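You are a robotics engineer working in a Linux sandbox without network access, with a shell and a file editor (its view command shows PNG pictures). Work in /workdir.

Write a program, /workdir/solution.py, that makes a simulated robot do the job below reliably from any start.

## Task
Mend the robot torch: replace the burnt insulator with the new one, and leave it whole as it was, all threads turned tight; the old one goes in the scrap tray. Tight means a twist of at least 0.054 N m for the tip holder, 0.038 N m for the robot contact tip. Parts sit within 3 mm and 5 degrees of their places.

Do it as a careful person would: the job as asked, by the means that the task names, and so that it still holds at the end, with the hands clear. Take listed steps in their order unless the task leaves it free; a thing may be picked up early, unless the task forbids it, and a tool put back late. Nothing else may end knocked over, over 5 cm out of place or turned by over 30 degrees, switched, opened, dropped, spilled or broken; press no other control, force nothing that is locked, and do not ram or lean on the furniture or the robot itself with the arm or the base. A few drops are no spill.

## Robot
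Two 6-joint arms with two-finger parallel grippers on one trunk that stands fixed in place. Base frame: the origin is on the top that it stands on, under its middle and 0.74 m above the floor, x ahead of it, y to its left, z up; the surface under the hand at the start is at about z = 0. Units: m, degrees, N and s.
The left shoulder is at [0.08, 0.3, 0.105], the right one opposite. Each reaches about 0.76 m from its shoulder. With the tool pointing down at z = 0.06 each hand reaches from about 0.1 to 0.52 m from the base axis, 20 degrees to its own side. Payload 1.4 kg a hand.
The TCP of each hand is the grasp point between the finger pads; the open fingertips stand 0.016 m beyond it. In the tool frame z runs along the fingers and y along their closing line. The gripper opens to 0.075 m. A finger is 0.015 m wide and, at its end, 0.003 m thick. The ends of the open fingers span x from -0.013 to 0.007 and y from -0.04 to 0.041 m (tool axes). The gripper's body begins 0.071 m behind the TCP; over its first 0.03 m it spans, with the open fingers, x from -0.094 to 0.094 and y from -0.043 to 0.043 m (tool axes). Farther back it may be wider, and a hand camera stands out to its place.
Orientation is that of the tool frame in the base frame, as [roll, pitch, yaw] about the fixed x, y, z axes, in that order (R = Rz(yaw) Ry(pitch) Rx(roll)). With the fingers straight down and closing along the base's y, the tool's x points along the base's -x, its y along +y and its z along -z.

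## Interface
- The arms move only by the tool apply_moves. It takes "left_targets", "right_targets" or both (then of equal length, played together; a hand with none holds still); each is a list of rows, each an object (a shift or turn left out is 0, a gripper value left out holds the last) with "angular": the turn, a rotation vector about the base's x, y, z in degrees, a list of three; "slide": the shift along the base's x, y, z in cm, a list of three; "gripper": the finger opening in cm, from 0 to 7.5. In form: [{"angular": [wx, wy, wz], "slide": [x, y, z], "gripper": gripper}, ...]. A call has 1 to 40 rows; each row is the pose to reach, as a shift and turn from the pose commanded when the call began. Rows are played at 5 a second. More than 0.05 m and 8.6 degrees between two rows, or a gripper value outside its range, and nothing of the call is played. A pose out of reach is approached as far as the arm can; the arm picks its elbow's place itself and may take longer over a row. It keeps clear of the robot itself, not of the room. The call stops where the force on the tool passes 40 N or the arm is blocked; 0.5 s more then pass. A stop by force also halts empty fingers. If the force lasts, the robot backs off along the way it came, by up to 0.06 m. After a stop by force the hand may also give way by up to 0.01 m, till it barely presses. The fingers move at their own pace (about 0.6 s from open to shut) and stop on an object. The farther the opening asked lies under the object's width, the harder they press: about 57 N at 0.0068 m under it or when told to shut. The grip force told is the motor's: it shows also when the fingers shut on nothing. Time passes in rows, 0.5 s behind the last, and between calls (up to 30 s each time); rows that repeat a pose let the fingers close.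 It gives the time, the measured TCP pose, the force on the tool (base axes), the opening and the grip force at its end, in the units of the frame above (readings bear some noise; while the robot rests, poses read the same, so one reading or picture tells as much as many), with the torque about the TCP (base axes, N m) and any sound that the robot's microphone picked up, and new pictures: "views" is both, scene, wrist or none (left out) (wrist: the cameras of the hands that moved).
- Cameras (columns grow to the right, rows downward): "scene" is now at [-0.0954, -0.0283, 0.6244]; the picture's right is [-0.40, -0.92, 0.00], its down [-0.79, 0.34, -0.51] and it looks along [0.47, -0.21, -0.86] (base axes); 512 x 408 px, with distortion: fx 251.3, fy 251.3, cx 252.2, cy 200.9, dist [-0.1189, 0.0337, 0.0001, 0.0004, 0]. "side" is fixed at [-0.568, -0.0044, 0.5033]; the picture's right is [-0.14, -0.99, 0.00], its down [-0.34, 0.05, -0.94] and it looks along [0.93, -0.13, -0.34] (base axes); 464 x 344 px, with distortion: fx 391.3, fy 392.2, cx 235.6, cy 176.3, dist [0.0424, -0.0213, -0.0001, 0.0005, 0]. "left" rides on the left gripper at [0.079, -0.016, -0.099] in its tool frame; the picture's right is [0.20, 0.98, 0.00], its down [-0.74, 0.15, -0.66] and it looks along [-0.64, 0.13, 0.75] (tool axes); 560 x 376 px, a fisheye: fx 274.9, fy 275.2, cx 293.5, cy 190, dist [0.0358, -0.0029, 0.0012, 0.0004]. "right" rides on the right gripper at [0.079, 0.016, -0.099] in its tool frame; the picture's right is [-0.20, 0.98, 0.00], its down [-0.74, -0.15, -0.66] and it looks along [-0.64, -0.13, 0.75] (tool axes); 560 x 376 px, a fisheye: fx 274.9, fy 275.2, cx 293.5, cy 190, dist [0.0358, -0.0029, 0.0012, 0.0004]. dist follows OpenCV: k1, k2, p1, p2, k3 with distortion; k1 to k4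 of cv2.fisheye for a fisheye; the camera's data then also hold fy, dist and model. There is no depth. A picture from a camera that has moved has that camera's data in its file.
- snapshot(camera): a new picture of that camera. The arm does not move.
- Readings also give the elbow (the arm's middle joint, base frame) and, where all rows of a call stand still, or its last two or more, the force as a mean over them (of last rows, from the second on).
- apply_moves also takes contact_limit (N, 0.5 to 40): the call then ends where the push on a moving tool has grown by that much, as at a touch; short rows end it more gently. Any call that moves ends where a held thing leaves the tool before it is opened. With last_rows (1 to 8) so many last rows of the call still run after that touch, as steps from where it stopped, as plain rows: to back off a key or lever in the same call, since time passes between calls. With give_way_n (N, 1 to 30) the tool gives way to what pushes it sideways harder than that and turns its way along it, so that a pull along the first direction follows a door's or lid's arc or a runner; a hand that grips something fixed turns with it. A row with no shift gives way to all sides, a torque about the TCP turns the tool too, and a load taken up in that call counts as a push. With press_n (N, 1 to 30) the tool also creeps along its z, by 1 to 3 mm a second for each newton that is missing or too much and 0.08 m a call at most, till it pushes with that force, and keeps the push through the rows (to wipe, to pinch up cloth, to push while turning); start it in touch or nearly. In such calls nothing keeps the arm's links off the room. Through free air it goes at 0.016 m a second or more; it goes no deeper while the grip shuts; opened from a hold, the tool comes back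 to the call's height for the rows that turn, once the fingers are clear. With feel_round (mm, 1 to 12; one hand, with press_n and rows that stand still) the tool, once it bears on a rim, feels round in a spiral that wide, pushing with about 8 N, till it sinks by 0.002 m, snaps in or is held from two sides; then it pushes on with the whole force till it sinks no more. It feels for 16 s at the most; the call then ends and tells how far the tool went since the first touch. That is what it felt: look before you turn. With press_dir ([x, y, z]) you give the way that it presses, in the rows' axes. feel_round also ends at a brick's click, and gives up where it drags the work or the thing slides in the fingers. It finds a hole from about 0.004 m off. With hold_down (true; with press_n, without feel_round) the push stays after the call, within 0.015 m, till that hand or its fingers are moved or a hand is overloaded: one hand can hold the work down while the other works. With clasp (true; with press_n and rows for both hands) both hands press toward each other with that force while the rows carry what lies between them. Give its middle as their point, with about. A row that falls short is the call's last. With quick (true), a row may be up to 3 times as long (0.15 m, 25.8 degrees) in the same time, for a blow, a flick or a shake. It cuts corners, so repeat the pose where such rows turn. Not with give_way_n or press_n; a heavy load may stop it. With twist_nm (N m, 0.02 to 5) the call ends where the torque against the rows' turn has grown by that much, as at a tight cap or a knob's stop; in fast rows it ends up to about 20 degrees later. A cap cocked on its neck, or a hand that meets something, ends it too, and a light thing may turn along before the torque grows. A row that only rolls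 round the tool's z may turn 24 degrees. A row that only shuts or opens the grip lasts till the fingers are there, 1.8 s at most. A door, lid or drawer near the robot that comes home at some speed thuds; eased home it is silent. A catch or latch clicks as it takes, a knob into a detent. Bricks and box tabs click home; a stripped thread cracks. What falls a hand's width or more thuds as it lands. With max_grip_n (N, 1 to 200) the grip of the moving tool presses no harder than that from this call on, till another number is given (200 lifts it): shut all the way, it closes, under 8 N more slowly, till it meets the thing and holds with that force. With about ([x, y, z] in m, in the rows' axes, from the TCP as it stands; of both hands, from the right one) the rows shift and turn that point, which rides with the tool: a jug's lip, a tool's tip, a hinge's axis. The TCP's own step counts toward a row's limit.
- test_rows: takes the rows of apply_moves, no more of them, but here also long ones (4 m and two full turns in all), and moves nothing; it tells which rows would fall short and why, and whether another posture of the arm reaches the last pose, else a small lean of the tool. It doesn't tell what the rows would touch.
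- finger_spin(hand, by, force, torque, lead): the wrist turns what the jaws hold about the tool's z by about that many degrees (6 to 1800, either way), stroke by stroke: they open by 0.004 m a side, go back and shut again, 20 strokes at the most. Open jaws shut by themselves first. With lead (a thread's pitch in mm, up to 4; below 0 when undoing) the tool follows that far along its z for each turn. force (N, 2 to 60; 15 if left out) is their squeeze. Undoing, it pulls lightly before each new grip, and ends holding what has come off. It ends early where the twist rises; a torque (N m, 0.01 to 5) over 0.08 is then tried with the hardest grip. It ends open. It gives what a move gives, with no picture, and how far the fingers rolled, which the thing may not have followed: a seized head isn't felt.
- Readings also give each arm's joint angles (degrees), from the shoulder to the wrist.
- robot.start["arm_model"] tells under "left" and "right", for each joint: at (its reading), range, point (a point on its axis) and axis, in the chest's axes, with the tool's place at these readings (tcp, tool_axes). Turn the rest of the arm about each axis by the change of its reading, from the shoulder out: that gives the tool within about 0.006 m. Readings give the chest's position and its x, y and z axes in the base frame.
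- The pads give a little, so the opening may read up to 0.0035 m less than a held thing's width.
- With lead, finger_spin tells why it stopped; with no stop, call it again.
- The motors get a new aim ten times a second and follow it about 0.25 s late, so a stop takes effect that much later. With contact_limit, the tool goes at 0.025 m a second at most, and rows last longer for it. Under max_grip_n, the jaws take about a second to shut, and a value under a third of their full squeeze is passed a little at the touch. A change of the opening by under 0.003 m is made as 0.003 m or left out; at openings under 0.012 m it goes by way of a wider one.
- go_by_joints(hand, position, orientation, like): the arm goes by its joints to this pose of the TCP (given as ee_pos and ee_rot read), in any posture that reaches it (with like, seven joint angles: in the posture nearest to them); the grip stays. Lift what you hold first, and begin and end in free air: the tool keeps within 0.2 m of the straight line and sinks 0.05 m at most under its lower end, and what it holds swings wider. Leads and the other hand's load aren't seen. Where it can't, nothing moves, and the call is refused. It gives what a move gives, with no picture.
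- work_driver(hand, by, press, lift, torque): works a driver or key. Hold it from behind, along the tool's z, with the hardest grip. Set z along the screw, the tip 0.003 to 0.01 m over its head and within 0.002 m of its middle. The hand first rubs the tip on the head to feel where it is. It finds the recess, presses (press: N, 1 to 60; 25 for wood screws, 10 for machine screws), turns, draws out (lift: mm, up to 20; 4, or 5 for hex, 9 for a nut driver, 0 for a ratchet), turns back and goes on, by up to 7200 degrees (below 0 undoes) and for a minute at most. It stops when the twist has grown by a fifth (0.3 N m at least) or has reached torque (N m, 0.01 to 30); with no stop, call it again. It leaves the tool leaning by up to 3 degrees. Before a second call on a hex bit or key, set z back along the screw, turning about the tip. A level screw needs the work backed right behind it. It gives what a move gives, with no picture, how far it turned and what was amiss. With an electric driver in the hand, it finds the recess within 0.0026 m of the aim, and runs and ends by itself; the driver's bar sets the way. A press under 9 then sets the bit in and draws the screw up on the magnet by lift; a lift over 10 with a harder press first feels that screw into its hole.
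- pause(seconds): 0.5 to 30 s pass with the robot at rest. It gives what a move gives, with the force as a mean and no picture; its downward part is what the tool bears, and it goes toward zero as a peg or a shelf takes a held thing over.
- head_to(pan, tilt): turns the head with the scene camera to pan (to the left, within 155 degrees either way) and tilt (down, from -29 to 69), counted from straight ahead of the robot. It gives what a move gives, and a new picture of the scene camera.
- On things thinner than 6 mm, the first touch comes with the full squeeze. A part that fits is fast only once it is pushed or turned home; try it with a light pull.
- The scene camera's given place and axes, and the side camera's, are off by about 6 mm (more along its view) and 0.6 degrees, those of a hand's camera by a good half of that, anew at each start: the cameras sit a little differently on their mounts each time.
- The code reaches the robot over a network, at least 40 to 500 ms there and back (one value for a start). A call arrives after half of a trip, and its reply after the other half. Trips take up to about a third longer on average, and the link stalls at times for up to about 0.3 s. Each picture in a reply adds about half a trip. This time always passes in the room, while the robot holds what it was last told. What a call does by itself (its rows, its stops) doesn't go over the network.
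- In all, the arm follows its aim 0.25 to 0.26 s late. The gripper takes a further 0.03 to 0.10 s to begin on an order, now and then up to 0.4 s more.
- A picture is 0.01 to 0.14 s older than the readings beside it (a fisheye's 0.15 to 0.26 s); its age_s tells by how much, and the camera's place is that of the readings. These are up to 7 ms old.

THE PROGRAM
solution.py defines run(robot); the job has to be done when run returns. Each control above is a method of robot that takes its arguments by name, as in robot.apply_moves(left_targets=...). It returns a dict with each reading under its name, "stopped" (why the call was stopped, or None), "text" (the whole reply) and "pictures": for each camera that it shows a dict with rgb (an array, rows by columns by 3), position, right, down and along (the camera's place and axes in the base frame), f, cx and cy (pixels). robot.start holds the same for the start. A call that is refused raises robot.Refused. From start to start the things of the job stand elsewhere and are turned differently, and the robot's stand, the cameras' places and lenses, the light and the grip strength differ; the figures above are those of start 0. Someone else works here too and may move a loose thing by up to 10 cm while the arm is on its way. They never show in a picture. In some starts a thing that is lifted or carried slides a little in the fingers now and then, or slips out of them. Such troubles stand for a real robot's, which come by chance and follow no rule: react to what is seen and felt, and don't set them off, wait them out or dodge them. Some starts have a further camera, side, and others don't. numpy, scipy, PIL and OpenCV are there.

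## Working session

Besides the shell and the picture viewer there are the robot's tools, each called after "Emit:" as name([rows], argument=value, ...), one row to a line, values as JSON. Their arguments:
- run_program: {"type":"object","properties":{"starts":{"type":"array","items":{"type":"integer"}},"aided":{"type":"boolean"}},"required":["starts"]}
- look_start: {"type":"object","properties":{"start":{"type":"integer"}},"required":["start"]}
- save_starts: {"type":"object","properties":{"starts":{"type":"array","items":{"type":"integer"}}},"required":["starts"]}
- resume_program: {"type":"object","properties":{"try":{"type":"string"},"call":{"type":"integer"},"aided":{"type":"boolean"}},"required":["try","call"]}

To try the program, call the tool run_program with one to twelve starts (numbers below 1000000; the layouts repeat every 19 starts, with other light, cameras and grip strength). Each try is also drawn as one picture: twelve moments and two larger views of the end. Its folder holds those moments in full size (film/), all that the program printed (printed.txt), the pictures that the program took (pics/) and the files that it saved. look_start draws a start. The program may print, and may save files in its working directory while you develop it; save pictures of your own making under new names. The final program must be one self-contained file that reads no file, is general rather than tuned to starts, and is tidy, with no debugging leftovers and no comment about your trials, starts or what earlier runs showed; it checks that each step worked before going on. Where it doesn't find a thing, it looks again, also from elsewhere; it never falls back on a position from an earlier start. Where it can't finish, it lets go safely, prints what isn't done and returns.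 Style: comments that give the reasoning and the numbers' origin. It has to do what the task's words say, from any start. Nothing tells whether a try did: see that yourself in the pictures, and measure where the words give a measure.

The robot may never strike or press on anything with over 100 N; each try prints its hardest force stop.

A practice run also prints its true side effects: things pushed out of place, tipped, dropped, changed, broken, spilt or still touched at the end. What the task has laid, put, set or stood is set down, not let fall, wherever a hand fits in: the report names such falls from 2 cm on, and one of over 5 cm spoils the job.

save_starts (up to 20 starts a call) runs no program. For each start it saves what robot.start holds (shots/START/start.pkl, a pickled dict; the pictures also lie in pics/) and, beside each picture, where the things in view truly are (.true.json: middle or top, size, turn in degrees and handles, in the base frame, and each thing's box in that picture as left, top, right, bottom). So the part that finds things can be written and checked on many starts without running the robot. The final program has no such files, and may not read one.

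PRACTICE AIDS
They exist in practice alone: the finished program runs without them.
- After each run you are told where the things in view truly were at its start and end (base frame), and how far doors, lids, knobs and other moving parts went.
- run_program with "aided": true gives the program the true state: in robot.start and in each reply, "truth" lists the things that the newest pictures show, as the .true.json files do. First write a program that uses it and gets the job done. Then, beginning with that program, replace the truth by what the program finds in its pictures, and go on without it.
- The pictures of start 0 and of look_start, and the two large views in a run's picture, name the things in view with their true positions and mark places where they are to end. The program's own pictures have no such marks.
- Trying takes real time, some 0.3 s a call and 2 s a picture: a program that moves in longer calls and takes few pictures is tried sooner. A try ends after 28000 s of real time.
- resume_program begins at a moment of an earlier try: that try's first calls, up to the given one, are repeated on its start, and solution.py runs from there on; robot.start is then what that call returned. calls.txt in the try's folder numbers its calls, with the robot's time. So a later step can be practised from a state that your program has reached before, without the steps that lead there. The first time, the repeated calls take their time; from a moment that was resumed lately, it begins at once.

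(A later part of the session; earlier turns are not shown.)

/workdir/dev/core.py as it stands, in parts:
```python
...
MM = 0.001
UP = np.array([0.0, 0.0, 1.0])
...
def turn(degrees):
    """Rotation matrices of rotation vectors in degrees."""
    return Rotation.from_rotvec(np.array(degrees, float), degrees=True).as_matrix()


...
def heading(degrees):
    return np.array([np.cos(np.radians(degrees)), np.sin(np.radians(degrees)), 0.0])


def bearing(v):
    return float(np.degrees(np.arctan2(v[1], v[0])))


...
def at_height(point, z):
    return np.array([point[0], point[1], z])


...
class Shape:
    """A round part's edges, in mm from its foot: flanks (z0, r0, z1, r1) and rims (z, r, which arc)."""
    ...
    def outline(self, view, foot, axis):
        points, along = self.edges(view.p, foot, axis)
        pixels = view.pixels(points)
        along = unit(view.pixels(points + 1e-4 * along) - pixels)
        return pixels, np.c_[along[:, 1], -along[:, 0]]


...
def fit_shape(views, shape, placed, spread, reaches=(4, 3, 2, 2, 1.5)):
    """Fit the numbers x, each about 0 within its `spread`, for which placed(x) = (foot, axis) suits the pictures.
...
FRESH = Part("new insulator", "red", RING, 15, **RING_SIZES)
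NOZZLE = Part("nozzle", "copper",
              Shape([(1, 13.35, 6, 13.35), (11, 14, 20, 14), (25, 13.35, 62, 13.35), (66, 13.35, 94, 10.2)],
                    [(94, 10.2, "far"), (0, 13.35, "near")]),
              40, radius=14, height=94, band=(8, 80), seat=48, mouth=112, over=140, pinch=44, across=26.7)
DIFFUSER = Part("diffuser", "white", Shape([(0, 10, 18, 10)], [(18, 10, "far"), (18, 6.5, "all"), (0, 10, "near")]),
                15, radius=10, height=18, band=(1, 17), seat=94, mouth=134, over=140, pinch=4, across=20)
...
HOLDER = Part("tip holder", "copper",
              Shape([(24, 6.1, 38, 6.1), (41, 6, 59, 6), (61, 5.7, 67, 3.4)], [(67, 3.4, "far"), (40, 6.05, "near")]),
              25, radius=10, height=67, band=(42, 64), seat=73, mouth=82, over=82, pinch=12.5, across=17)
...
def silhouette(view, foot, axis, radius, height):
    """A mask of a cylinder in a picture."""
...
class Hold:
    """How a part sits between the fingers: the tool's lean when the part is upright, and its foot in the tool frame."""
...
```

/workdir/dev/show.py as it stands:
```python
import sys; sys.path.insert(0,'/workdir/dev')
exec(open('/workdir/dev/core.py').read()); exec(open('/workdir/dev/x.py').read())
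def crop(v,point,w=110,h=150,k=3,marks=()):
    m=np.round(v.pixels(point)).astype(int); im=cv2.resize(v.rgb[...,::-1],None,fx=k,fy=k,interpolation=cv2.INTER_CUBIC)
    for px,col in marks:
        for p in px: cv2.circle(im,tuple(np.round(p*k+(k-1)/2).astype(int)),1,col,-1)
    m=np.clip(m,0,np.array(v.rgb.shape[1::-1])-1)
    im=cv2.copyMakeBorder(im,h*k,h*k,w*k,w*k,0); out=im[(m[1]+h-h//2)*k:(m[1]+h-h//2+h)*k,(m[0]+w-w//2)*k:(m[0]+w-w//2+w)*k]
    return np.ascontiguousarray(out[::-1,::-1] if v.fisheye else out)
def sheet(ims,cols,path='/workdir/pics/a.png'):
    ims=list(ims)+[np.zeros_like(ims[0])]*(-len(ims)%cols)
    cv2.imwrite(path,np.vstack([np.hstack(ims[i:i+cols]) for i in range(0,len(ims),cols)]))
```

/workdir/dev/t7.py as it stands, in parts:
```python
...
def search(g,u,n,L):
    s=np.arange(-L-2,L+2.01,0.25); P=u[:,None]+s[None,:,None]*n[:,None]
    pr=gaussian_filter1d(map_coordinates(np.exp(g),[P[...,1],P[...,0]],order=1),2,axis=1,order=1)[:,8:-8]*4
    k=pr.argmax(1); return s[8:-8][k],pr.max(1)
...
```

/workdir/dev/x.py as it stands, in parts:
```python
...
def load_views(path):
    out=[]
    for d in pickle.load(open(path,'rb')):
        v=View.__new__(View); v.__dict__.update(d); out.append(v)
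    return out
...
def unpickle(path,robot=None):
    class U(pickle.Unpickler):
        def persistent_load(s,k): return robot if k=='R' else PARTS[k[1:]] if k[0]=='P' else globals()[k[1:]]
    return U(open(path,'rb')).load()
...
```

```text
5 fit the new insulator (call 117, real 512s)
  [126|281s] grip new insulator w=19.0 lean 6.0 yaw 45 dfoot [0.65 0.   0.37] at [ 240.6  -317.69    0.74]
  [129|288s] hold new insulator x=[ 0.59 -0.53 -0.73  0.21] +-[0.94 0.84 1.4 ] share 0.70 foot [ 302.69 -177.03   91.22] *[0.3, -0.18, 0.097] y80.0 t0
  [188|375s] inserted dz=-0.3 dxy=[-1.06 -0.47]
  [189|376s] let go at [ 303.36 -177.68   69.73]
  [191|378s] seat new insulator dz=0.1 share 0.74 colour 0.89 *[0.299, -0.181, 0.076] y79.0 t0
6 screw in the tip holder (call 191, real 727s)
  [199|394s] grip tip holder w=15.7 lean 0.2 yaw 0 dfoot [0.06 0.   0.29] at [ 442.42 -199.34    8.89]
  [202|401s] hold tip holder x=[ 1.1   0.29 -0.85 -0.09] +-[1.42 0.89 1.93] share 0.71 foot [ 302.48 -175.92   88.75] *[0.299, -0.179, 0.109] y-39.0 t1
  [209|411s] inserted dz=-0.3 dxy=[-0.65 -0.17]
  [210|412s] let go at [ 303.36 -177.68   77.  ]
    ![233] t=517.2 ['stopped in row 25 (right hand): the torque grew by the amount asked; the commanded pose is now the measured one']
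  [243|533s] twist True lags [0.5 0.  0.  8.7 0.1 0.7 0.4 1.5 1.4 1.7 1.5 2.  3.1 0.4]
7 tighten the contact tip (call 244, real 1092s)
  [246|536s] seat tip holder dz=0.4 share 0.69 colour 0.89 *[0.299, -0.182, 0.093] y-39.0 t0
  [274|567s] twist False lags [0.9 1.  1.  0.9 0.8 1.2 1.3 1.2 1.3 1.2 1.  1.2 1.2 1.2]
  [299|596s] twist True lags [1.1 1.3 1.  1.3 1.  1.3 0.7 1.  1.  1.2 1.4 1.1 1.4 0.1]
8 fit the diffuser (call 300, real 1251s)
  [308|616s] grip diffuser w=19.0 lean 6.1 yaw 15 dfoot [-0.42  0.   -0.72] at [ 441.79 -199.37    0.61]
  [311|623s] hold diffuser x=[-0.67 -0.59 -1.4  -0.08] +-[0.91 0.67 1.21] share 0.79 foot [ 304.59 -177.89  146.81] *[0.3, -0.181, 0.156] y-46.0 t0
  [316|632s] inserted dz=0.5 dxy=[-0.4  -0.27]
  [317|633s] let go at [ 303.36 -177.68   94.46]
  [319|636s] seat diffuser dz=0.2 share 0.54 colour 0.95 *[0.299, -0.182, 0.103] y-46.0 t0
9 push on the nozzle (call 319, real 1317s)
  [327|656s] grip nozzle w=26.7 lean 10.0 yaw 46 dfoot [-0.15  0.    0.09] at [ 169.11 -155.32    0.66]
  [330|664s] hold nozzle x=[ 0.04 -0.25 -0.55 -0.06] +-[0.65 0.71 0.8 ] share 0.84 foot [ 302.05 -176.16  147.37] *[0.299, -0.18, 0.194] y-32.0 t0
    ![341] t=684.5 ['heard: snap']
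  [343|688s] inserted dz=-0.9 dxy=[ 0.13 -0.1 ]
  [344|689s] let go at [ 303.36 -177.68   47.11]
  [346|692s] seat nozzle dz=0.8 share 0.93 colour 0.95 *[0.299, -0.182, 0.095] y-32.0 t0
The torch is mended.
end real 1425s

start 10: the program ran to its end; ended at 318 s after 126 calls; force stops 0; side effects: none; picture: runs/018_start10/film.png
truly, at the start (base frame, m): new insulator middle [0.267, -0.253, 0.006], turned -152.0 degrees; robot contact tip middle [0.334, -0.217, 0.123], turned -45.0 degrees; long gas nozzle middle [0.334, -0.217, 0.095], turned -45.0 degrees; scrap top [0.54, -0.396, 0.004], turned -30.0 degrees; magnifying glass middle [0.239, 0.395, 0.009], turned -20.0 degrees; scrap tray middle [0.54, -0.396, 0.013], turned -30.0 degrees; leaflet middle [0.621, -0.15, 0.133], turned -33.0 degrees; parts block middle [0.143, -0.082, 0.009], turned -32.0 degrees
truly, at the end (base frame, m): new insulator middle [0.267, -0.253, 0.006], turned -152.0 degrees; gas diffuser middle [0.36, -0.357, 0.009], turned -88.0 degrees; tip holder middle [0.363, -0.358, 0.029], turned 20.0 degrees; robot contact tip middle [0.363, -0.358, 0.058], turned 20.0 degrees; long gas nozzle middle [0.255, -0.109, 0.047], turned -18.0 degrees; burnt insulator middle [0.226, -0.382, 0.006], turned -90.0 degrees; scrap top [0.54, -0.396, 0.004], turned -30.0 degrees; magnifying glass middle [0.239, 0.395, 0.009], turned -20.0 degrees; parts block middle [0.143, -0.082, 0.009], turned -32.0 degrees; scrap tray middle [0.54, -0.396, 0.013], turned -30.0 degrees
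0 find the torch and the parts (call 0, real 0s)
  [27|48s] offset [-0.    0.38 -0.55 -1.37 -0.49 -3.64] mount [ 3.98 -1.74  3.53 -0.28  0.31 -0.24] torch [ 336.17 -209.25    0.  ] [0.334, -0.217, 0.095] cloud 169
1 take off the nozzle (call 27, real 104s)
  [33|66s] grip nozzle w=26.8 lean 14.1 yaw -0 dfoot [0.57 0.   0.44] at [ 336.16 -209.2    48.  ]
    ![34] t=69.0 ['heard: pop']
  [37|78s] hold nozzle x=[-0.07 -0.54 -1.22 -0.06] +-[0.55 0.7  0.78] share 0.89 foot [ 236.26 -118.05   39.55] *[0.235, -0.126, 0.086] y-18.0 t1
  [41|85s] let go at [ 256.18 -100.66    0.  ]
2 take off the diffuser (call 43, real 168s)
  [46|97s] grip diffuser w=19.0 lean 6.2 yaw 0 dfoot [0.35 0.   0.56] at [ 336.01 -208.72   94.  ]
  [49|106s] hold diffuser x=[-0.92 -0.29 -1.84 -0.1 ] +-[0.77 0.65 1.12] share 0.77 foot [ 341.29 -339.01   41.55] *[0.339, -0.345, 0.051] y-88.0 t0
  [53|113s] let go at [ 363.15 -350.85    0.  ]
3 unscrew the tip holder (call 55, real 215s)
  [97|249s] unscrewed flats 44.6 w=15.9 dfoot [0.   0.   0.11]
  [103|265s] hold tip holder x=[ 0.91 -0.51 -1.07 -0.04] +-[1.24 0.82 1.86] share 0.73 foot [ 364.11 -351.89   31.15] *[0.363, -0.359, 0.051] y19.0 t0
  [107|273s] inserted dz=-0.3 dxy=[ 1.5  -0.37]
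  [108|274s] let go at [ 363.63 -352.29    9.  ]
4 put the burnt insulator in the tray (call 110, real 538s)
  [113|285s] grip burnt insulator w=19.0 lean 6.0 yaw 0 dfoot [0.2  0.   0.32] at [ 336.42 -210.11   70.  ]
Traceback (most recent call last):
  File "solution.py", line 1618, in g
  File "solution.py", line 1514, in <lambda>
  File "solution.py", line 1502, in shift
  File "solution.py", line 1346, in scrap
  File "solution.py", line 1356, in into_tray
  File "solution.py", line 970, in travel
<run_path>.Trouble: there is no clear way for the hand

Stopped: there is no clear way for the hand. Not done: put the burnt insulator in the tray; fit the new insulator; screw in the tip holder; tighten the contact tip; fit the diffuser; push on the nozzle.
  [118|301s] hold burnt insulator x=[-0.61 -0.5   1.65 -0.04] +-[0.82 0.76 1.74] share 0.46 foot [ 208.86 -365.89   41.88] *[0.207, -0.372, 0.047] y-90.0 t3
  [122|308s] let go at [ 228.04 -377.07    0.  ]
end real 595s

start 12: the program ran to its end; ended at 704 s after 283 calls; force stops 0; side effects: none; picture: runs/018_start12/film.png
truly, at the start (base frame, m): new insulator middle [0.334, 0.405, 0.006], turned -100.0 degrees; robot contact tip middle [0.384, 0.267, 0.123], turned -135.0 degrees; long gas nozzle middle [0.384, 0.267, 0.095], turned -135.0 degrees; scrap top [0.128, 0.102, 0.004], turned -168.0 degrees; scrap tray middle [0.128, 0.102, 0.013], turned -168.0 degrees; parts block middle [0.552, 0.334, 0.009], turned -152.0 degrees; leaflet middle [0.677, 0.117, 0.133], turned -125.0 degrees
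truly, at the end (base frame, m): new insulator middle [0.384, 0.266, 0.076], turned -129.0 degrees; robot contact tip middle [0.384, 0.267, 0.123], turned -131.0 degrees; long gas nozzle middle [0.385, 0.266, 0.095], turned -51.0 degrees; burnt insulator middle [0.13, 0.098, 0.01], turned 157.0 degrees; scrap top [0.128, 0.102, 0.004], turned -168.0 degrees; parts block middle [0.552, 0.334, 0.009], turned -152.0 degrees; leaflet middle [0.677, 0.117, 0.133], turned -125.0 degrees; scrap tray middle [0.128, 0.102, 0.013], turned -168.0 degrees
-0.18] +-[0.95 0.79 1.47] share 0.57 foot [116.65  99.91  52.14] *[0.129, 0.097, 0.056] y157.0 t1
  [120|302s] let go at [116.91  99.36   4.  ]
5 fit the new insulator (call 122, real 599s)
  [135|334s] grip new insulator w=19.0 lean 6.0 yaw -0 dfoot [-0.5   0.   -0.32] at [323.12 413.79   0.12]
  [138|341s] hold new insulator x=[-0.75 -0.68 -1.81  0.01] +-[0.86 0.72 1.38] share 0.78 foot [373.14 273.02  94.47] *[0.384, 0.266, 0.1] y-129.0 t1
  [165|389s] inserted dz=0.3 dxy=[ 0.27 -0.39]
  [166|390s] let go at [372.95 273.5   70.32]
  [168|394s] seat new insulator dz=-0.2 share 0.77 colour 0.95 *[0.384, 0.266, 0.076] y-129.0 t0
6 screw in the tip holder (call 168, real 759s)
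  [177|414s] grip tip holder w=16.0 lean 0.1 yaw -0 dfoot [ 0.09  0.   -0.48] at [393.05 133.41   8.79]
  [180|423s] hold tip holder x=[ 1.48  0.17 -1.59  0.04] +-[1.35 0.73 1.63] share 0.77 foot [375.19 274.57  90.63] *[0.387, 0.269, 0.111] y-131.0 t0
  [187|435s] inserted dz=-0.1 dxy=[-0.11 -1.  ]
  [188|436s] let go at [372.95 273.5   77.  ]
    ![211] t=546.0 ['stopped in row 25 (left hand): the torque grew by the amount asked; the commanded pose is now the measured one']
  [220|563s] twist True lags [0.2 0.2 0.3 0.2 7.9 0.6 1.  0.5 1.6 2.1 1.5 1.3 2.4 0.4]
7 tighten the contact tip (call 221, real 1177s)
  [223|568s] seat tip holder dz=0.2 share 0.82 colour 0.84 *[0.384, 0.267, 0.093] y-131.0 t0
  [228|577s] twist True lags [1.6 2.1 1.5 1.3 2.4 0.4 0.5 0.4 0.2 0.4 0.3 1.3 1.5 0.1]
8 fit the diffuser (call 229, real 1207s)
  [238|600s] grip diffuser w=19.0 lean 5.9 yaw -0 dfoot [ 0.41  0.   -0.4 ] at [392.44 135.19  -0.2 ]
  [241|608s] hold diffuser x=[-0.44 -0.59 -1.71  0.14] +-[0.79 0.6  1.09] share 0.83 foot [373.07 273.13 146.  ] *[0.384, 0.268, 0.155] y-134.0 t0
  [250|625s] inserted dz=0.2 dxy=[ 0.59 -0.38]
  [251|626s] let go at [372.95 273.5   94.18]
  [253|629s] seat diffuser dz=0.2 share 0.54 colour 0.95 *[0.384, 0.267, 0.103] y-135.0 t0
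9 push on the nozzle (call 253, real 1312s)
  [263|660s] grip nozzle w=26.2 lean 24.0 yaw -46 dfoot [ 0.23  0.   -0.5 ] at [238.52 268.26   1.7 ]
  [266|668s] hold nozzle x=[ 0.23 -0.42 -0.59  0.01] +-[0.47 0.75 1.09] share 0.80 foot [369.07 275.99 145.31] *[0.381, 0.268, 0.192] y-50.0 t1
    ![277] t=693.0 ['heard: snap']
  [278|694s] inserted dz=-0.6 dxy=[ 2.98 -0.69]
  [279|696s] let go at [372.95 273.5   47.4 ]
  [281|699s] seat nozzle dz=2.1 share 0.87 colour 0.89 *[0.385, 0.266, 0.095] y-51.0 t2
The torch is mended.
end real 1442s

start 14: the program ran to its end; ended at 649 s after 277 calls; force stops 0; side effects: none; picture: runs/018_start14/film.png
truly, at the start (base frame, m): new insulator middle [0.238, 0.192, 0.006], turned -78.0 degrees; long gas nozzle middle [0.384, 0.267, 0.095], turned -135.0 degrees; scrap top [0.218, 0.327, 0.004], turned -28.0 degrees; scrap tray middle [0.218, 0.327, 0.013], turned -28.0 degrees; leaflet middle [0.595, -0.025, 0.133], turned -130.0 degrees
truly, at the end (base frame, m): robot contact tip middle [0.384, 0.267, 0.123], turned -131.0 degrees; long gas nozzle middle [0.384, 0.267, 0.095], turned -141.0 degrees; burnt insulator middle [0.216, 0.325, 0.01], turned -80.0 degrees; scrap top [0.218, 0.327, 0.004], turned -28.0 degrees; scrap tray middle [0.218, 0.327, 0.013], turned -28.0 degrees; parts block middle [0.621, 0.304, 0.009], turned -174.0 degrees; leaflet middle [0.595, -0.025, 0.133], turned -130.0 degrees
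.29 -0.01] +-[1.   0.8  1.48] share 0.37 foot [209.18 323.33  48.03] *[0.217, 0.326, 0.053] y-80.0 t0
  [140|322s] let go at [207.78 323.3    4.  ]
5 fit the new insulator (call 142, real 638s)
  [153|357s] grip new insulator w=19.1 lean 6.1 yaw -105 dfoot [ 0.14  0.   -0.48] at [228.58 186.35   1.09]
  [156|365s] hold new insulator x=[-0.84 -0.6  -1.81 -0.07] +-[0.91 0.72 1.39] share 0.81 foot [376.16 261.49  92.54] *[0.385, 0.267, 0.098] y39.0 t1
  [162|374s] inserted dz=0.2 dxy=[-0.29 -0.12]
  [163|376s] let go at [375.96 261.89  70.18]
  [165|378s] seat new insulator dz=-0.2 share 0.82 colour 0.95 *[0.384, 0.267, 0.076] y39.0 t0
6 screw in the tip holder (call 165, real 740s)
  [174|396s] grip tip holder w=15.8 lean -0.1 yaw -0 dfoot [-0.2 -0.  -0.6] at [409.57 393.2    9.13]
  [177|402s] hold tip holder x=[-1.21  0.23 -1.52 -0.08] +-[1.35 0.68 1.46] share 0.81 foot [376.97 262.63  88.88] *[0.386, 0.267, 0.107] y-131.0 t1
  [183|412s] inserted dz=2.2 dxy=[-0.51 -0.1 ]
  [184|413s] let go at [375.96 261.89  77.  ]
    ![207] t=521.5 ['stopped in row 25 (left hand): the torque grew by the amount asked; the commanded pose is now the measured one']
  [215|536s] twist True lags [0.  0.2 0.2 0.1 0.1 4.  0.5 0.9 0.4 1.7 1.9 2.1 3.2 0.4]
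7 tighten the contact tip (call 216, real 1107s)
  [218|540s] seat tip holder dz=-0.0 share 0.82 colour 0.89 *[0.384, 0.267, 0.093] y-131.0 t0
  [222|546s] twist True lags [0.9 0.4 1.7 1.9 2.1 3.2 0.4 0.7 0.3 0.3 0.6 0.4 1.4 0.1]
8 fit the diffuser (call 223, real 1129s)
  [232|565s] grip diffuser w=18.8 lean 5.9 yaw 0 dfoot [-0.4   0.    0.36] at [410.45 393.59   0.37]
  [235|572s] hold diffuser x=[-0.71 -0.67 -1.25  0.06] +-[0.92 0.64 1.19] share 0.72 foot [377.4  262.56 150.34] *[0.386, 0.267, 0.159] y-141.0 t1
  [244|587s] inserted dz=0.7 dxy=[-0.22 -0.58]
  [245|588s] let go at [375.96 261.89  94.72]
  [247|591s] seat diffuser dz=0.2 share 0.54 colour 0.95 *[0.384, 0.267, 0.103] y-141.0 t0
9 push on the nozzle (call 247, real 1223s)
  [257|611s] grip nozzle w=26.1 lean 13.8 yaw -0 dfoot [-0.86  0.   -1.48] at [388.76 125.28   0.54]
  [260|618s] hold nozzle x=[ 0.1  -0.14 -0.69 -0.27] +-[0.6  0.69 0.79] share 0.84 foot [374.23 262.79 146.96] *[0.383, 0.267, 0.194] y-140.0 t0
    ![271] t=640.1 ['heard: snap']
  [272|641s] inserted dz=-0.3 dxy=[0.86 0.15]
  [273|642s] let go at [375.96 261.89  47.74]
  [275|645s] seat nozzle dz=0.8 share 0.91 colour 0.95 *[0.384, 0.267, 0.095] y-141.0 t0
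The torch is mended.
end real 1344s

start 16: the program ran to its end; ended at 660 s after 336 calls; force stops 0; side effects: none; picture: runs/018_start16/film.png
truly, at the start (base frame, m): new insulator middle [0.452, 0.442, 0.006], turned 53.0 degrees; long gas nozzle middle [0.384, 0.267, 0.095], turned -135.0 degrees; scrap top [0.135, 0.113, 0.004], turned -167.0 degrees; leaflet middle [0.669, 0.098, 0.133], turned -133.0 degrees; scrap tray middle [0.135, 0.113, 0.013], turned -167.0 degrees; parts block middle [0.578, 0.379, 0.009], turned -109.0 degrees
truly, at the end (base frame, m): new insulator middle [0.384, 0.266, 0.076], turned 26.0 degrees; robot contact tip middle [0.384, 0.267, 0.123], turned -131.0 degrees; long gas nozzle middle [0.385, 0.267, 0.095], turned -97.0 degrees; burnt insulator middle [0.136, 0.109, 0.01], turned 157.0 degrees; scrap top [0.135, 0.113, 0.004], turned -167.0 degrees; parts block middle [0.578, 0.379, 0.009], turned -109.0 degrees; leaflet middle [0.669, 0.098, 0.133], turned -133.0 degrees; scrap tray middle [0.135, 0.113, 0.013], turned -167.0 degrees
ll 122, real 536s)
  [132|287s] grip new insulator w=19.1 lean 5.8 yaw -0 dfoot [-0.21  0.   -0.33] at [454.03 440.73   0.07]
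  [135|294s] hold new insulator x=[-0.25 -0.6  -1.78 -0.1 ] +-[0.86 0.76 1.33] share 0.68 foot [385.42 262.12  88.98] *[0.383, 0.265, 0.095] y27.0 t1
  [139|300s] inserted dz=-0.3 dxy=[-0.59 -0.41]
  [140|301s] let go at [386.73 262.96  69.66]
  [142|304s] seat new insulator dz=-0.6 share 0.72 colour 0.95 *[0.384, 0.266, 0.076] y27.0 t0
6 screw in the tip holder (call 142, real 589s)
  [151|321s] grip tip holder w=15.8 lean 0.1 yaw -0 dfoot [0.08 0.   0.65] at [371.97 125.37   9.04]
  [154|329s] hold tip holder x=[ 0.41  0.42 -1.07 -0.06] +-[1.34 0.75 1.65] share 0.81 foot [387.03 263.8   86.72] *[0.385, 0.268, 0.106] y-131.0 t1
  [163|341s] inserted dz=0.2 dxy=[-0.14  0.68]
  [164|342s] let go at [386.73 262.96  77.  ]
    ![187] t=444.5 ['stopped in row 25 (left hand): the torque grew by the amount asked; the commanded pose is now the measured one']
  [196|459s] twist True lags [0.2 0.2 0.2 0.  6.  0.1 0.6 0.3 1.3 1.2 1.4 2.2 3.1 0.5]
7 tighten the contact tip (call 197, real 924s)
  [199|463s] seat tip holder dz=1.6 share 0.85 colour 0.89 *[0.384, 0.267, 0.093] y-131.0 t0
  [227|493s] twist False lags [0.8 1.  1.1 0.9 1.3 1.1 0.9 0.6 0.9 0.8 1.  1.  1.3 1.3]
  [256|526s] twist False lags [0.9 1.  1.  1.2 1.3 1.2 1.2 0.7 1.2 1.1 1.1 1.2 1.1 0.9]
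  [284|557s] twist True lags [0.8 1.  1.1 1.  1.2 1.1 1.1 1.1 1.2 1.  1.1 1.2 1.6 0. ]
8 fit the diffuser (call 285, real 1178s)
  [295|579s] grip diffuser w=19.1 lean 6.0 yaw -0 dfoot [ 0.63  0.   -0.65] at [370.87 125.99  -0.44]
  [298|585s] hold diffuser x=[-0.14 -0.82 -1.77  0.01] +-[0.73 0.62 1.05] share 0.85 foot [388.34 262.67 145.72] *[0.386, 0.267, 0.155] y-135.0 t1
  [305|597s] inserted dz=-0.1 dxy=[-0.43  0.08]
  [306|598s] let go at [386.73 262.96  93.91]
  [308|600s] seat diffuser dz=-0.6 share 0.58 colour 0.95 *[0.384, 0.267, 0.103] y-135.0 t0
9 push on the nozzle (call 308, real 1260s)
  [317|625s] grip nozzle w=26.6 lean 10.0 yaw -0 dfoot [-0.69  0.   -0.12] at [255.63 240.96   0.38]
  [320|632s] hold nozzle x=[ 0.74  0.23 -0.09 -0.12] +-[0.58 0.66 0.76] share 0.84 foot [387.17 262.55 147.72] *[0.385, 0.266, 0.196] y-96.0 t0
    ![330] t=651.8 ['heard: snap']
  [331|653s] inserted dz=-2.2 dxy=[ 1.51 -0.19]
  [332|654s] let go at [386.73 262.96  45.78]
  [334|656s] seat nozzle dz=1.4 share 0.89 colour 0.95 *[0.385, 0.267, 0.095] y-97.0 t1
The torch is mended.
end real 1361s

start 17: the program ran to its end; ended at 345 s after 130 calls; force stops 0; side effects: none; picture: runs/018_start17/film.png
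truly, at the start (base frame, m): new insulator middle [0.321, -0.26, 0.006], turned 57.0 degrees; robot contact tip middle [0.334, -0.217, 0.123], turned -45.0 degrees; long gas nozzle middle [0.334, -0.217, 0.095], turned -45.0 degrees; scrap top [0.536, -0.404, 0.004], turned -67.0 degrees; magnifying glass middle [0.239, 0.395, 0.009], turned -20.0 degrees; scrap tray middle [0.536, -0.404, 0.013], turned -67.0 degrees; parts block middle [0.293, -0.079, 0.009], turned -15.0 degrees; leaflet middle [0.574, -0.08, 0.133], turned -50.0 degrees
truly, at the end (base frame, m): new insulator middle [0.321, -0.26, 0.006], turned 57.0 degrees; gas diffuser middle [0.214, -0.339, 0.009], turned -27.0 degrees; tip holder middle [0.214, -0.338, 0.029], turned 16.0 degrees; robot contact tip middle [0.214, -0.338, 0.058], turned 16.0 degrees; long gas nozzle middle [0.201, -0.196, 0.047], turned 18.0 degrees; burnt insulator middle [0.403, -0.368, 0.006], turned -103.0 degrees; scrap top [0.536, -0.404, 0.004], turned -67.0 degrees; magnifying glass middle [0.239, 0.395, 0.009], turned -20.0 degrees; scrap tray middle [0.536, -0.404, 0.013], turned -67.0 degrees; leaflet middle [0.574, -0.08, 0.133], turned -50.0 degrees; parts block middle [0.293, -0.079, 0.009], turned -15.0 degrees
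0 find the torch and the parts (call 0, real 0s)
  [27|48s] offset [-0.    0.26 -0.9  -2.13  2.57 -3.54] mount [ 2.38  2.62 -4.58  0.   -0.09 -0.2 ] torch [ 333.69 -217.3     0.  ] [0.334, -0.217, 0.095] cloud 212
1 take off the nozzle (call 27, real 100s)
  [31|64s] grip nozzle w=26.7 lean 14.0 yaw 0 dfoot [0.23 0.   0.48] at [ 333.65 -217.14   48.  ]
    ![32] t=67.5 ['heard: pop']
  [35|77s] hold nozzle x=[ 0.64 -0.13 -1.14  0.05] +-[0.61 0.68 0.72] share 0.92 foot [ 192.73 -219.48   38.67] *[0.195, -0.221, 0.085] y18.0 t0
  [39|84s] let go at [ 199.1  -193.83    0.  ]
2 take off the diffuser (call 41, real 167s)
  [45|98s] grip diffuser w=19.2 lean 6.1 yaw -0 dfoot [ 0.53  0.   -0.28] at [ 333.55 -216.77   94.  ]
  [48|109s] hold diffuser x=[ 0.37 -0.67 -1.56 -0.1 ] +-[0.78 0.63 1.12] share 0.88 foot [ 189.26 -350.56   40.29] *[0.192, -0.352, 0.049] y-27.0 t0
  [52|117s] let go at [ 212.05 -338.      0.  ]
3 unscrew the tip holder (call 54, real 225s)
  [96|257s] unscrewed flats 41.9 w=15.7 dfoot [0.   0.   0.76]
  [104|292s] hold tip holder x=[ 1.16 -0.19 -1.91 -0.17] +-[1.48 0.75 1.51] share 0.81 foot [ 212.88 -336.8    29.83] *[0.214, -0.337, 0.05] y16.0 t0
  [109|301s] inserted dz=0.1 dxy=[ 0.99 -0.39]
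  [110|302s] let go at [ 213.06 -338.38    9.  ]
4 put the burnt insulator in the tray (call 112, real 601s)
  [117|316s] grip burnt insulator w=19.1 lean 5.7 yaw 0 dfoot [ 0.08  0.   -0.64] at [ 333.65 -217.13   70.  ]
Traceback (most recent call last):
  File "solution.py", line 1618, in g
  File "solution.py", line 1514, in <lambda>
  File "solution.py", line 1502, in shift
  File "solution.py", line 1346, in scrap
  File "solution.py", line 1356, in into_tray
  File "solution.py", line 970, in travel
<run_path>.Trouble: there is no clear way for the hand

Stopped: there is no clear way for the hand. Not done: put the burnt insulator in the tray; fit the new insulator; screw in the tip holder; tighten the contact tip; fit the diffuser; push on the nozzle.
  [122|328s] hold burnt insulator x=[-0.28 -0.37 -3.22  0.08] +-[0.93 0.79 1.8 ] share 0.51 foot [ 381.17 -354.13   41.18] *[0.383, -0.35, 0.047] y-103.0 t3
  [126|335s] let go at [ 400.76 -370.88    0.  ]
end real 664s
```

```bash
cd /workdir
cat > dev/t20.py <<'E'
exec(open('/workdir/dev/show.py').read())
ims=[]
for s in (9,1,12):
    V=load_views(f'/workdir/runs/018_start{s}/all.views')
    n,st=unpickle(f'/workdir/runs/018_start{s}/9.ck'); T=st['torch']
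    for stage in (5,6,8,9):
        v=[v for v in V if v.stage==stage and v.held][0]
        z={5:.085,6:.095,8:.14,9:.14}[stage]
        ims.append(crop(v,at_height(T,z),105,110,3) if stage!=9 else crop(v,at_height(T,z),105,110,3))
sheet(ims,4)
E
python3 dev/t20.py
```

```text
(no output)
```

View /workdir/pics/a.png

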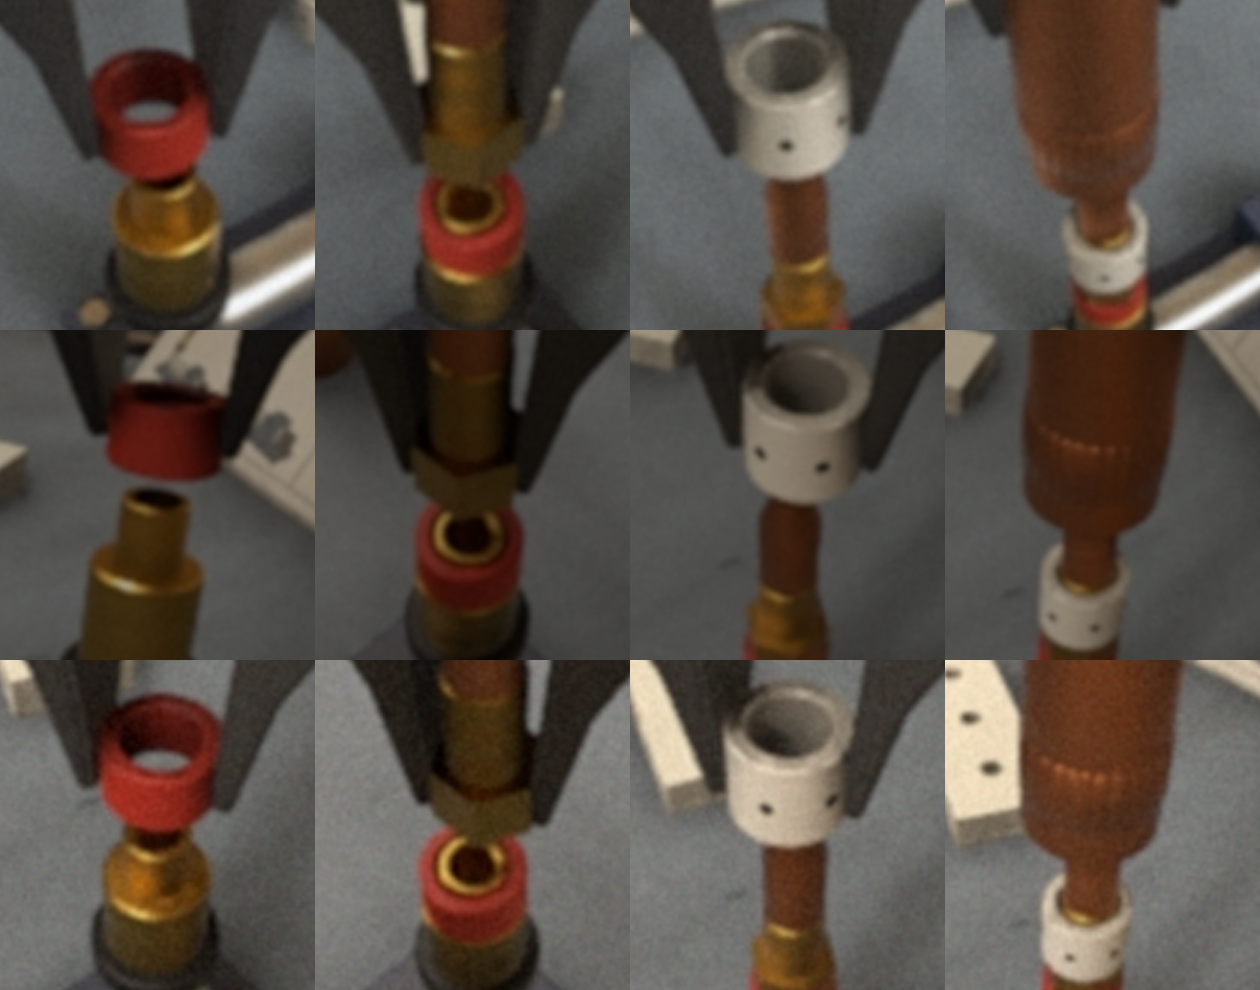

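```bash
cd /workdir && cat > dev/t21.py <<'E'
exec(open('/workdir/dev/show.py').read())
import re
STUB=Shape([(52,10.2,69,10.2),(72,6,81,6)],[(70,10.2,"near"),(82,6,"near")])
CAP=Shape([(52,10.2,69,10.2),(71,10,81,10)],[(70,10.1,"near"),(82,6.1,"near"),(82,4.25,"near")])
TIP=Shape([(71,10,81,10),(97,6.1,111,6.1),(114,6,130,6)],[(113,6.05,"near"),(70,10.1,"near")])
SLEEVE=Shape([(71,10,81,10),(95,10,111,10),(116,6,126,6)],[(94,10,"near"),(112,6.5,"near")])
ims=[]
for stage,shape,part in ((5,STUB,FRESH),(6,CAP,HOLDER),(8,TIP,DIFFUSER),(9,SLEEVE,NOZZLE)):
  for s in (0,1,2,4,5,7,9,12,14,16):
    V=load_views(f'/workdir/runs/018_start{s}/all.views')
    n,st=unpickle(f'/workdir/runs/018_start{s}/9.ck'); T=st['torch']
    txt=open(f'/workdir/runs/018_start{s}/printed.txt').read(); txt=txt[txt.index(f'\n{stage} '):]
    m=re.search(r'\[(\d+)\|\d+s\] inserted dz=(\S+) dxy=\[(.*?)\]',txt); dxy=np.array(m[3].split(),float)
    v=[v for v in V if v.stage==stage and v.held][0]
    hold=Hold(part,v.held[1],v.held[2]); p,R=v.tool_p,v.tool_R
    f0=p+R@hold.foot; ax=R@hold.axis
    xh,dh,sh=fit_shape([v],part.shape,lambda x:(f0+x[:3]*MM,turn([*x[3:],0])@ax),[1,1,0.6,1.5,1.5])
    keep=v.hidden.copy(); v.hidden=keep|silhouette(v,f0,ax,part.radius+0.5*MM,part.height)
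    xt,dt,sht=fit_shape([v],shape,lambda x:(T+x*MM,UP),[1.5,1.5,0.6])
    yaw=bearing(R[:,1])-90; A=np.array([heading(yaw)[:2],heading(yaw+90)[:2]])
    print(stage,s,'calls',int(m[1])-v.n,'held',A@xh[:2],'%.1f'%xh[2],xh[3:],'%.2f'%sh,'torch',A@xt[:2],'%.1f %.2f'%(xt[2],sht),'pred',A@(xt-xh[:3])[:2],'got',A@dxy)
    if s in (9,1,12): ims.append(crop(v,at_height(T,{5:.085,6:.095,8:.13,9:.13}[stage]),105,110,3,[(shape.outline(v,T+xt*MM,UP)[0],(0,255,0)),(part.shape.outline(v,f0+xh[:3]*MM,turn([*xh[3:],0])@ax)[0],(255,255,0))]))
sheet([ims[i*3+j] for j in range(3) for i in range(4)],4)
E
python3 dev/t21.py
```

```text
5 0 calls 8 held [-0.02  0.2 ] 0.0 [ 0.52 -0.62] 0.69 torch [-0.76  0.39] 0.0 0.74 pred [-0.74  0.19] got [-0.16  0.07]
5 1 calls 26 held [0.29 0.04] -0.0 [0.21 0.37] 0.53 torch [ 1.  -0.1] 0.5 0.82 pred [ 0.72 -0.14] got [ 1.33 -0.14]
5 2 calls 8 held [-0.33  0.22] -0.2 [ 0.6  -0.71] 0.67 torch [0.08 0.19] 0.1 0.45 pred [ 0.41 -0.04] got [-0.01 -0.27]
5 4 calls 23 held [-0.08 -0.1 ] 0.1 [ 0.55 -0.66] 0.76 torch [-0.77  0.68] 0.0 0.66 pred [-0.69  0.77] got [0.43 0.77]
5 5 calls 6 held [-0.14 -0.01] -0.3 [-0.05 -0.28] 0.72 torch [-0.41 -0.81] 0.0 0.64 pred [-0.27 -0.8 ] got [-0.31 -0.12]
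5 7 calls 8 held [ 0.18 -0.04] 0.1 [ 0.77 -0.78] 0.70 torch [0.1  0.41] 0.1 0.63 pred [-0.08  0.44] got [0.74 0.27]
5 9 calls 59 held [0.87 0.23] 0.2 [ 0.25 -0.39] 0.72 torch [-0.66 -0.49] -0.0 0.49 pred [-1.53 -0.72] got [-1.16  0.04]
5 12 calls 27 held [ 0.08 -0.11] -0.1 [-0.19 -0.73] 0.64 torch [-0.62 -0.29] 0.1 0.65 pred [-0.7  -0.18] got [ 0.31 -0.36]
5 14 calls 6 held [-0.15 -0.2 ] -0.1 [-0.11 -0.68] 0.69 torch [-0.83 -0.63] -0.0 0.55 pred [-0.68 -0.42] got [-0.28 -0.15]
5 16 calls 4 held [ 0.24 -0.17] 0.1 [-0.23 -0.84] 0.65 torch [-0.82  0.92] 0.1 0.71 pred [-1.06  1.1 ] got [-0.54 -0.47]
6 0 calls 7 held [-0.24  0.18] 0.0 [-0.13  0.26] 0.80 torch [-1.05  0.26] -0.1 0.64 pred [-0.81  0.08] got [0.48 0.42]
6 1 calls 7 held [-0.28 -0.29] 0.1 [-0.33 -0.35] 0.80 torch [-0.32  0.31] -0.2 0.74 pred [-0.04  0.61] got [0.11 0.15]
6 2 calls 5 held [0.24 0.23] 0.1 [-0.61 -0.18] 0.75 torch [0.33 0.58] -0.0 0.76 pred [0.09 0.35] got [0.33 0.59]
6 4 calls 4 held [0.55 0.45] 0.0 [-0.39  0.62] 0.77 torch [0.37 0.54] 0.0 0.65 pred [-0.19  0.09] got [0.26 0.45]
6 5 calls 4 held [-0.58 -0.34] 0.1 [-0.25  0.07] 0.79 torch [-0.57  0.16] -0.0 0.69 pred [0.01 0.5 ] got [ 0.48 -0.17]
6 7 calls 6 held [-0.52  0.24] 0.1 [-0.33  0.15] 0.79 torch [-0.26  0.21] 0.0 0.78 pred [ 0.26 -0.04] got [ 0.69 -0.27]
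6 9 calls 7 held [0.05 0.19] 0.1 [-0.46  0.33] 0.71 torch [0.23 0.64] -0.0 0.67 pred [0.18 0.45] got [0.08 0.67]
6 12 calls 7 held [-0.09 -0.31] 0.1 [-0.41 -0.62] 0.72 torch [-0.84  0.28] -0.0 0.74 pred [-0.76  0.59] got [-1.   -0.08]
6 14 calls 6 held [-0.54 -0.44] -0.3 [ 1.59 -0.58] 0.83 torch [0.69 0.69] -0.0 0.61 pred [1.24 1.12] got [-0.19  0.48]
6 16 calls 9 held [-0.46 -0.36] 0.0 [ 0.13 -0.49] 0.81 torch [-1.15  0.2 ] -0.0 0.78 pred [-0.69  0.56] got [0.64 0.27]
8 0 calls 8 held [0.19 0.06] -0.2 [ 0.55 -1.09] 0.82 torch [-0.63 -0.44] -0.0 0.68 pred [-0.82 -0.5 ] got [-0.3  -0.41]
8 1 calls 7 held [0.38 0.18] -0.1 [-0.1  -1.03] 0.77 torch [-0.03 -0.79] -0.1 0.70 pred [-0.41 -0.97] got [1.   0.16]
8 2 calls 6 held [1.45 0.11] 0.2 [ 0.77 -1.08] 0.82 torch [-0.13  0.11] 0.1 0.71 pred [-1.58  0.01] got [-1.    0.38]
8 4 calls 9 held [0.25 0.04] -0.2 [ 0.9  -0.91] 0.83 torch [0.25 0.13] 0.2 0.71 pred [0.   0.09] got [0.27 0.08]
8 5 calls 8 held [ 0.73 -0.06] 0.1 [-0.41 -0.83] 0.73 torch [-0.72  0.01] -0.1 0.73 pred [-1.45  0.06] got [-0.25 -0.12]
8 7 calls 7 held [0.05 0.15] -0.2 [ 1.09 -1.18] 0.81 torch [ 0.43 -0.01] 0.1 0.67 pred [ 0.37 -0.16] got [0.4  0.79]
8 9 calls 5 held [ 0.28 -0.03] -0.2 [ 0.5  -0.91] 0.74 torch [ 0.39 -1.09] 0.1 0.78 pred [ 0.12 -1.06] got [-0.48 -0.07]
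8 12 calls 9 held [0.39 0.13] -0.2 [-0.1  -1.19] 0.81 torch [-0.29 -1.72] -0.0 0.68 pred [-0.67 -1.85] got [ 0.63 -0.32]
8 14 calls 9 held [ 0.34 -0.03] -0.2 [-0.19 -0.9 ] 0.69 torch [-0.44  0.69] -0.1 0.74 pred [-0.78  0.72] got [-0.16 -0.6 ]
8 16 calls 7 held [0.69 0.02] -0.0 [ 0.06 -1.07] 0.82 torch [ 0.27 -0.71] 0.1 0.66 pred [-0.43 -0.73] got [-0.44  0.03]
9 0 calls 10 held [-0.06  0.23] 0.3 [0.2  0.43] 0.89 torch [-0.2  0.2] -0.0 0.74 pred [-0.14 -0.03] got [1.01 0.22]
9 1 calls 13 held [ 0.95 -0.12] -1.0 [-0.18  0.19] 0.90 torch [1.14 1.5 ] 0.1 0.82 pred [0.19 1.62] got [ 2.27 -0.15]
9 2 calls 8 held [-0.64  0.05] -0.2 [ 0.1  -0.44] 0.82 torch [ 0.05 -0.82] 0.0 0.68 pred [ 0.7  -0.86] got [1.29 0.64]
9 4 calls 10 held [-0.08 -0.2 ] 0.5 [-0.43  0.69] 0.83 torch [ 0.27 -0.05] 0.0 0.83 pred [0.35 0.15] got [0.82 0.48]
9 5 calls 9 held [ 0.33 -0.52] 0.2 [-0.48  0.27] 0.89 torch [0.03 0.19] -0.1 0.79 pred [-0.3   0.71] got [ 1.94 -0.07]
9 7 calls 15 held [ 0.08 -0.13] -0.0 [ 0.09 -0.31] 0.83 torch [-0.32  0.21] -0.1 0.87 pred [-0.4   0.34] got [2.11 0.33]
9 9 calls 13 held [0.54 0.07] -0.0 [ 0.26 -0.03] 0.82 torch [-0.29  0.17] -0.0 0.78 pred [-0.84  0.1 ] got [ 0.07 -0.15]
9 12 calls 12 held [0.7  0.04] 0.3 [0.01 0.41] 0.80 torch [0.89 1.23] 0.1 0.76 pred [0.19 1.2 ] got [ 3.04 -0.37]
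9 14 calls 12 held [ 0.57 -0.45] -0.0 [-0.62  0.01] 0.85 torch [-0.26  0.42] -0.1 0.84 pred [-0.83  0.87] got [0.84 0.24]
9 16 calls 11 held [-0.15 -0.28] 0.4 [-0.33  0.73] 0.88 torch [-0.76 -0.26] -0.1 0.68 pred [-0.62  0.02] got [ 1.52 -0.03]
```

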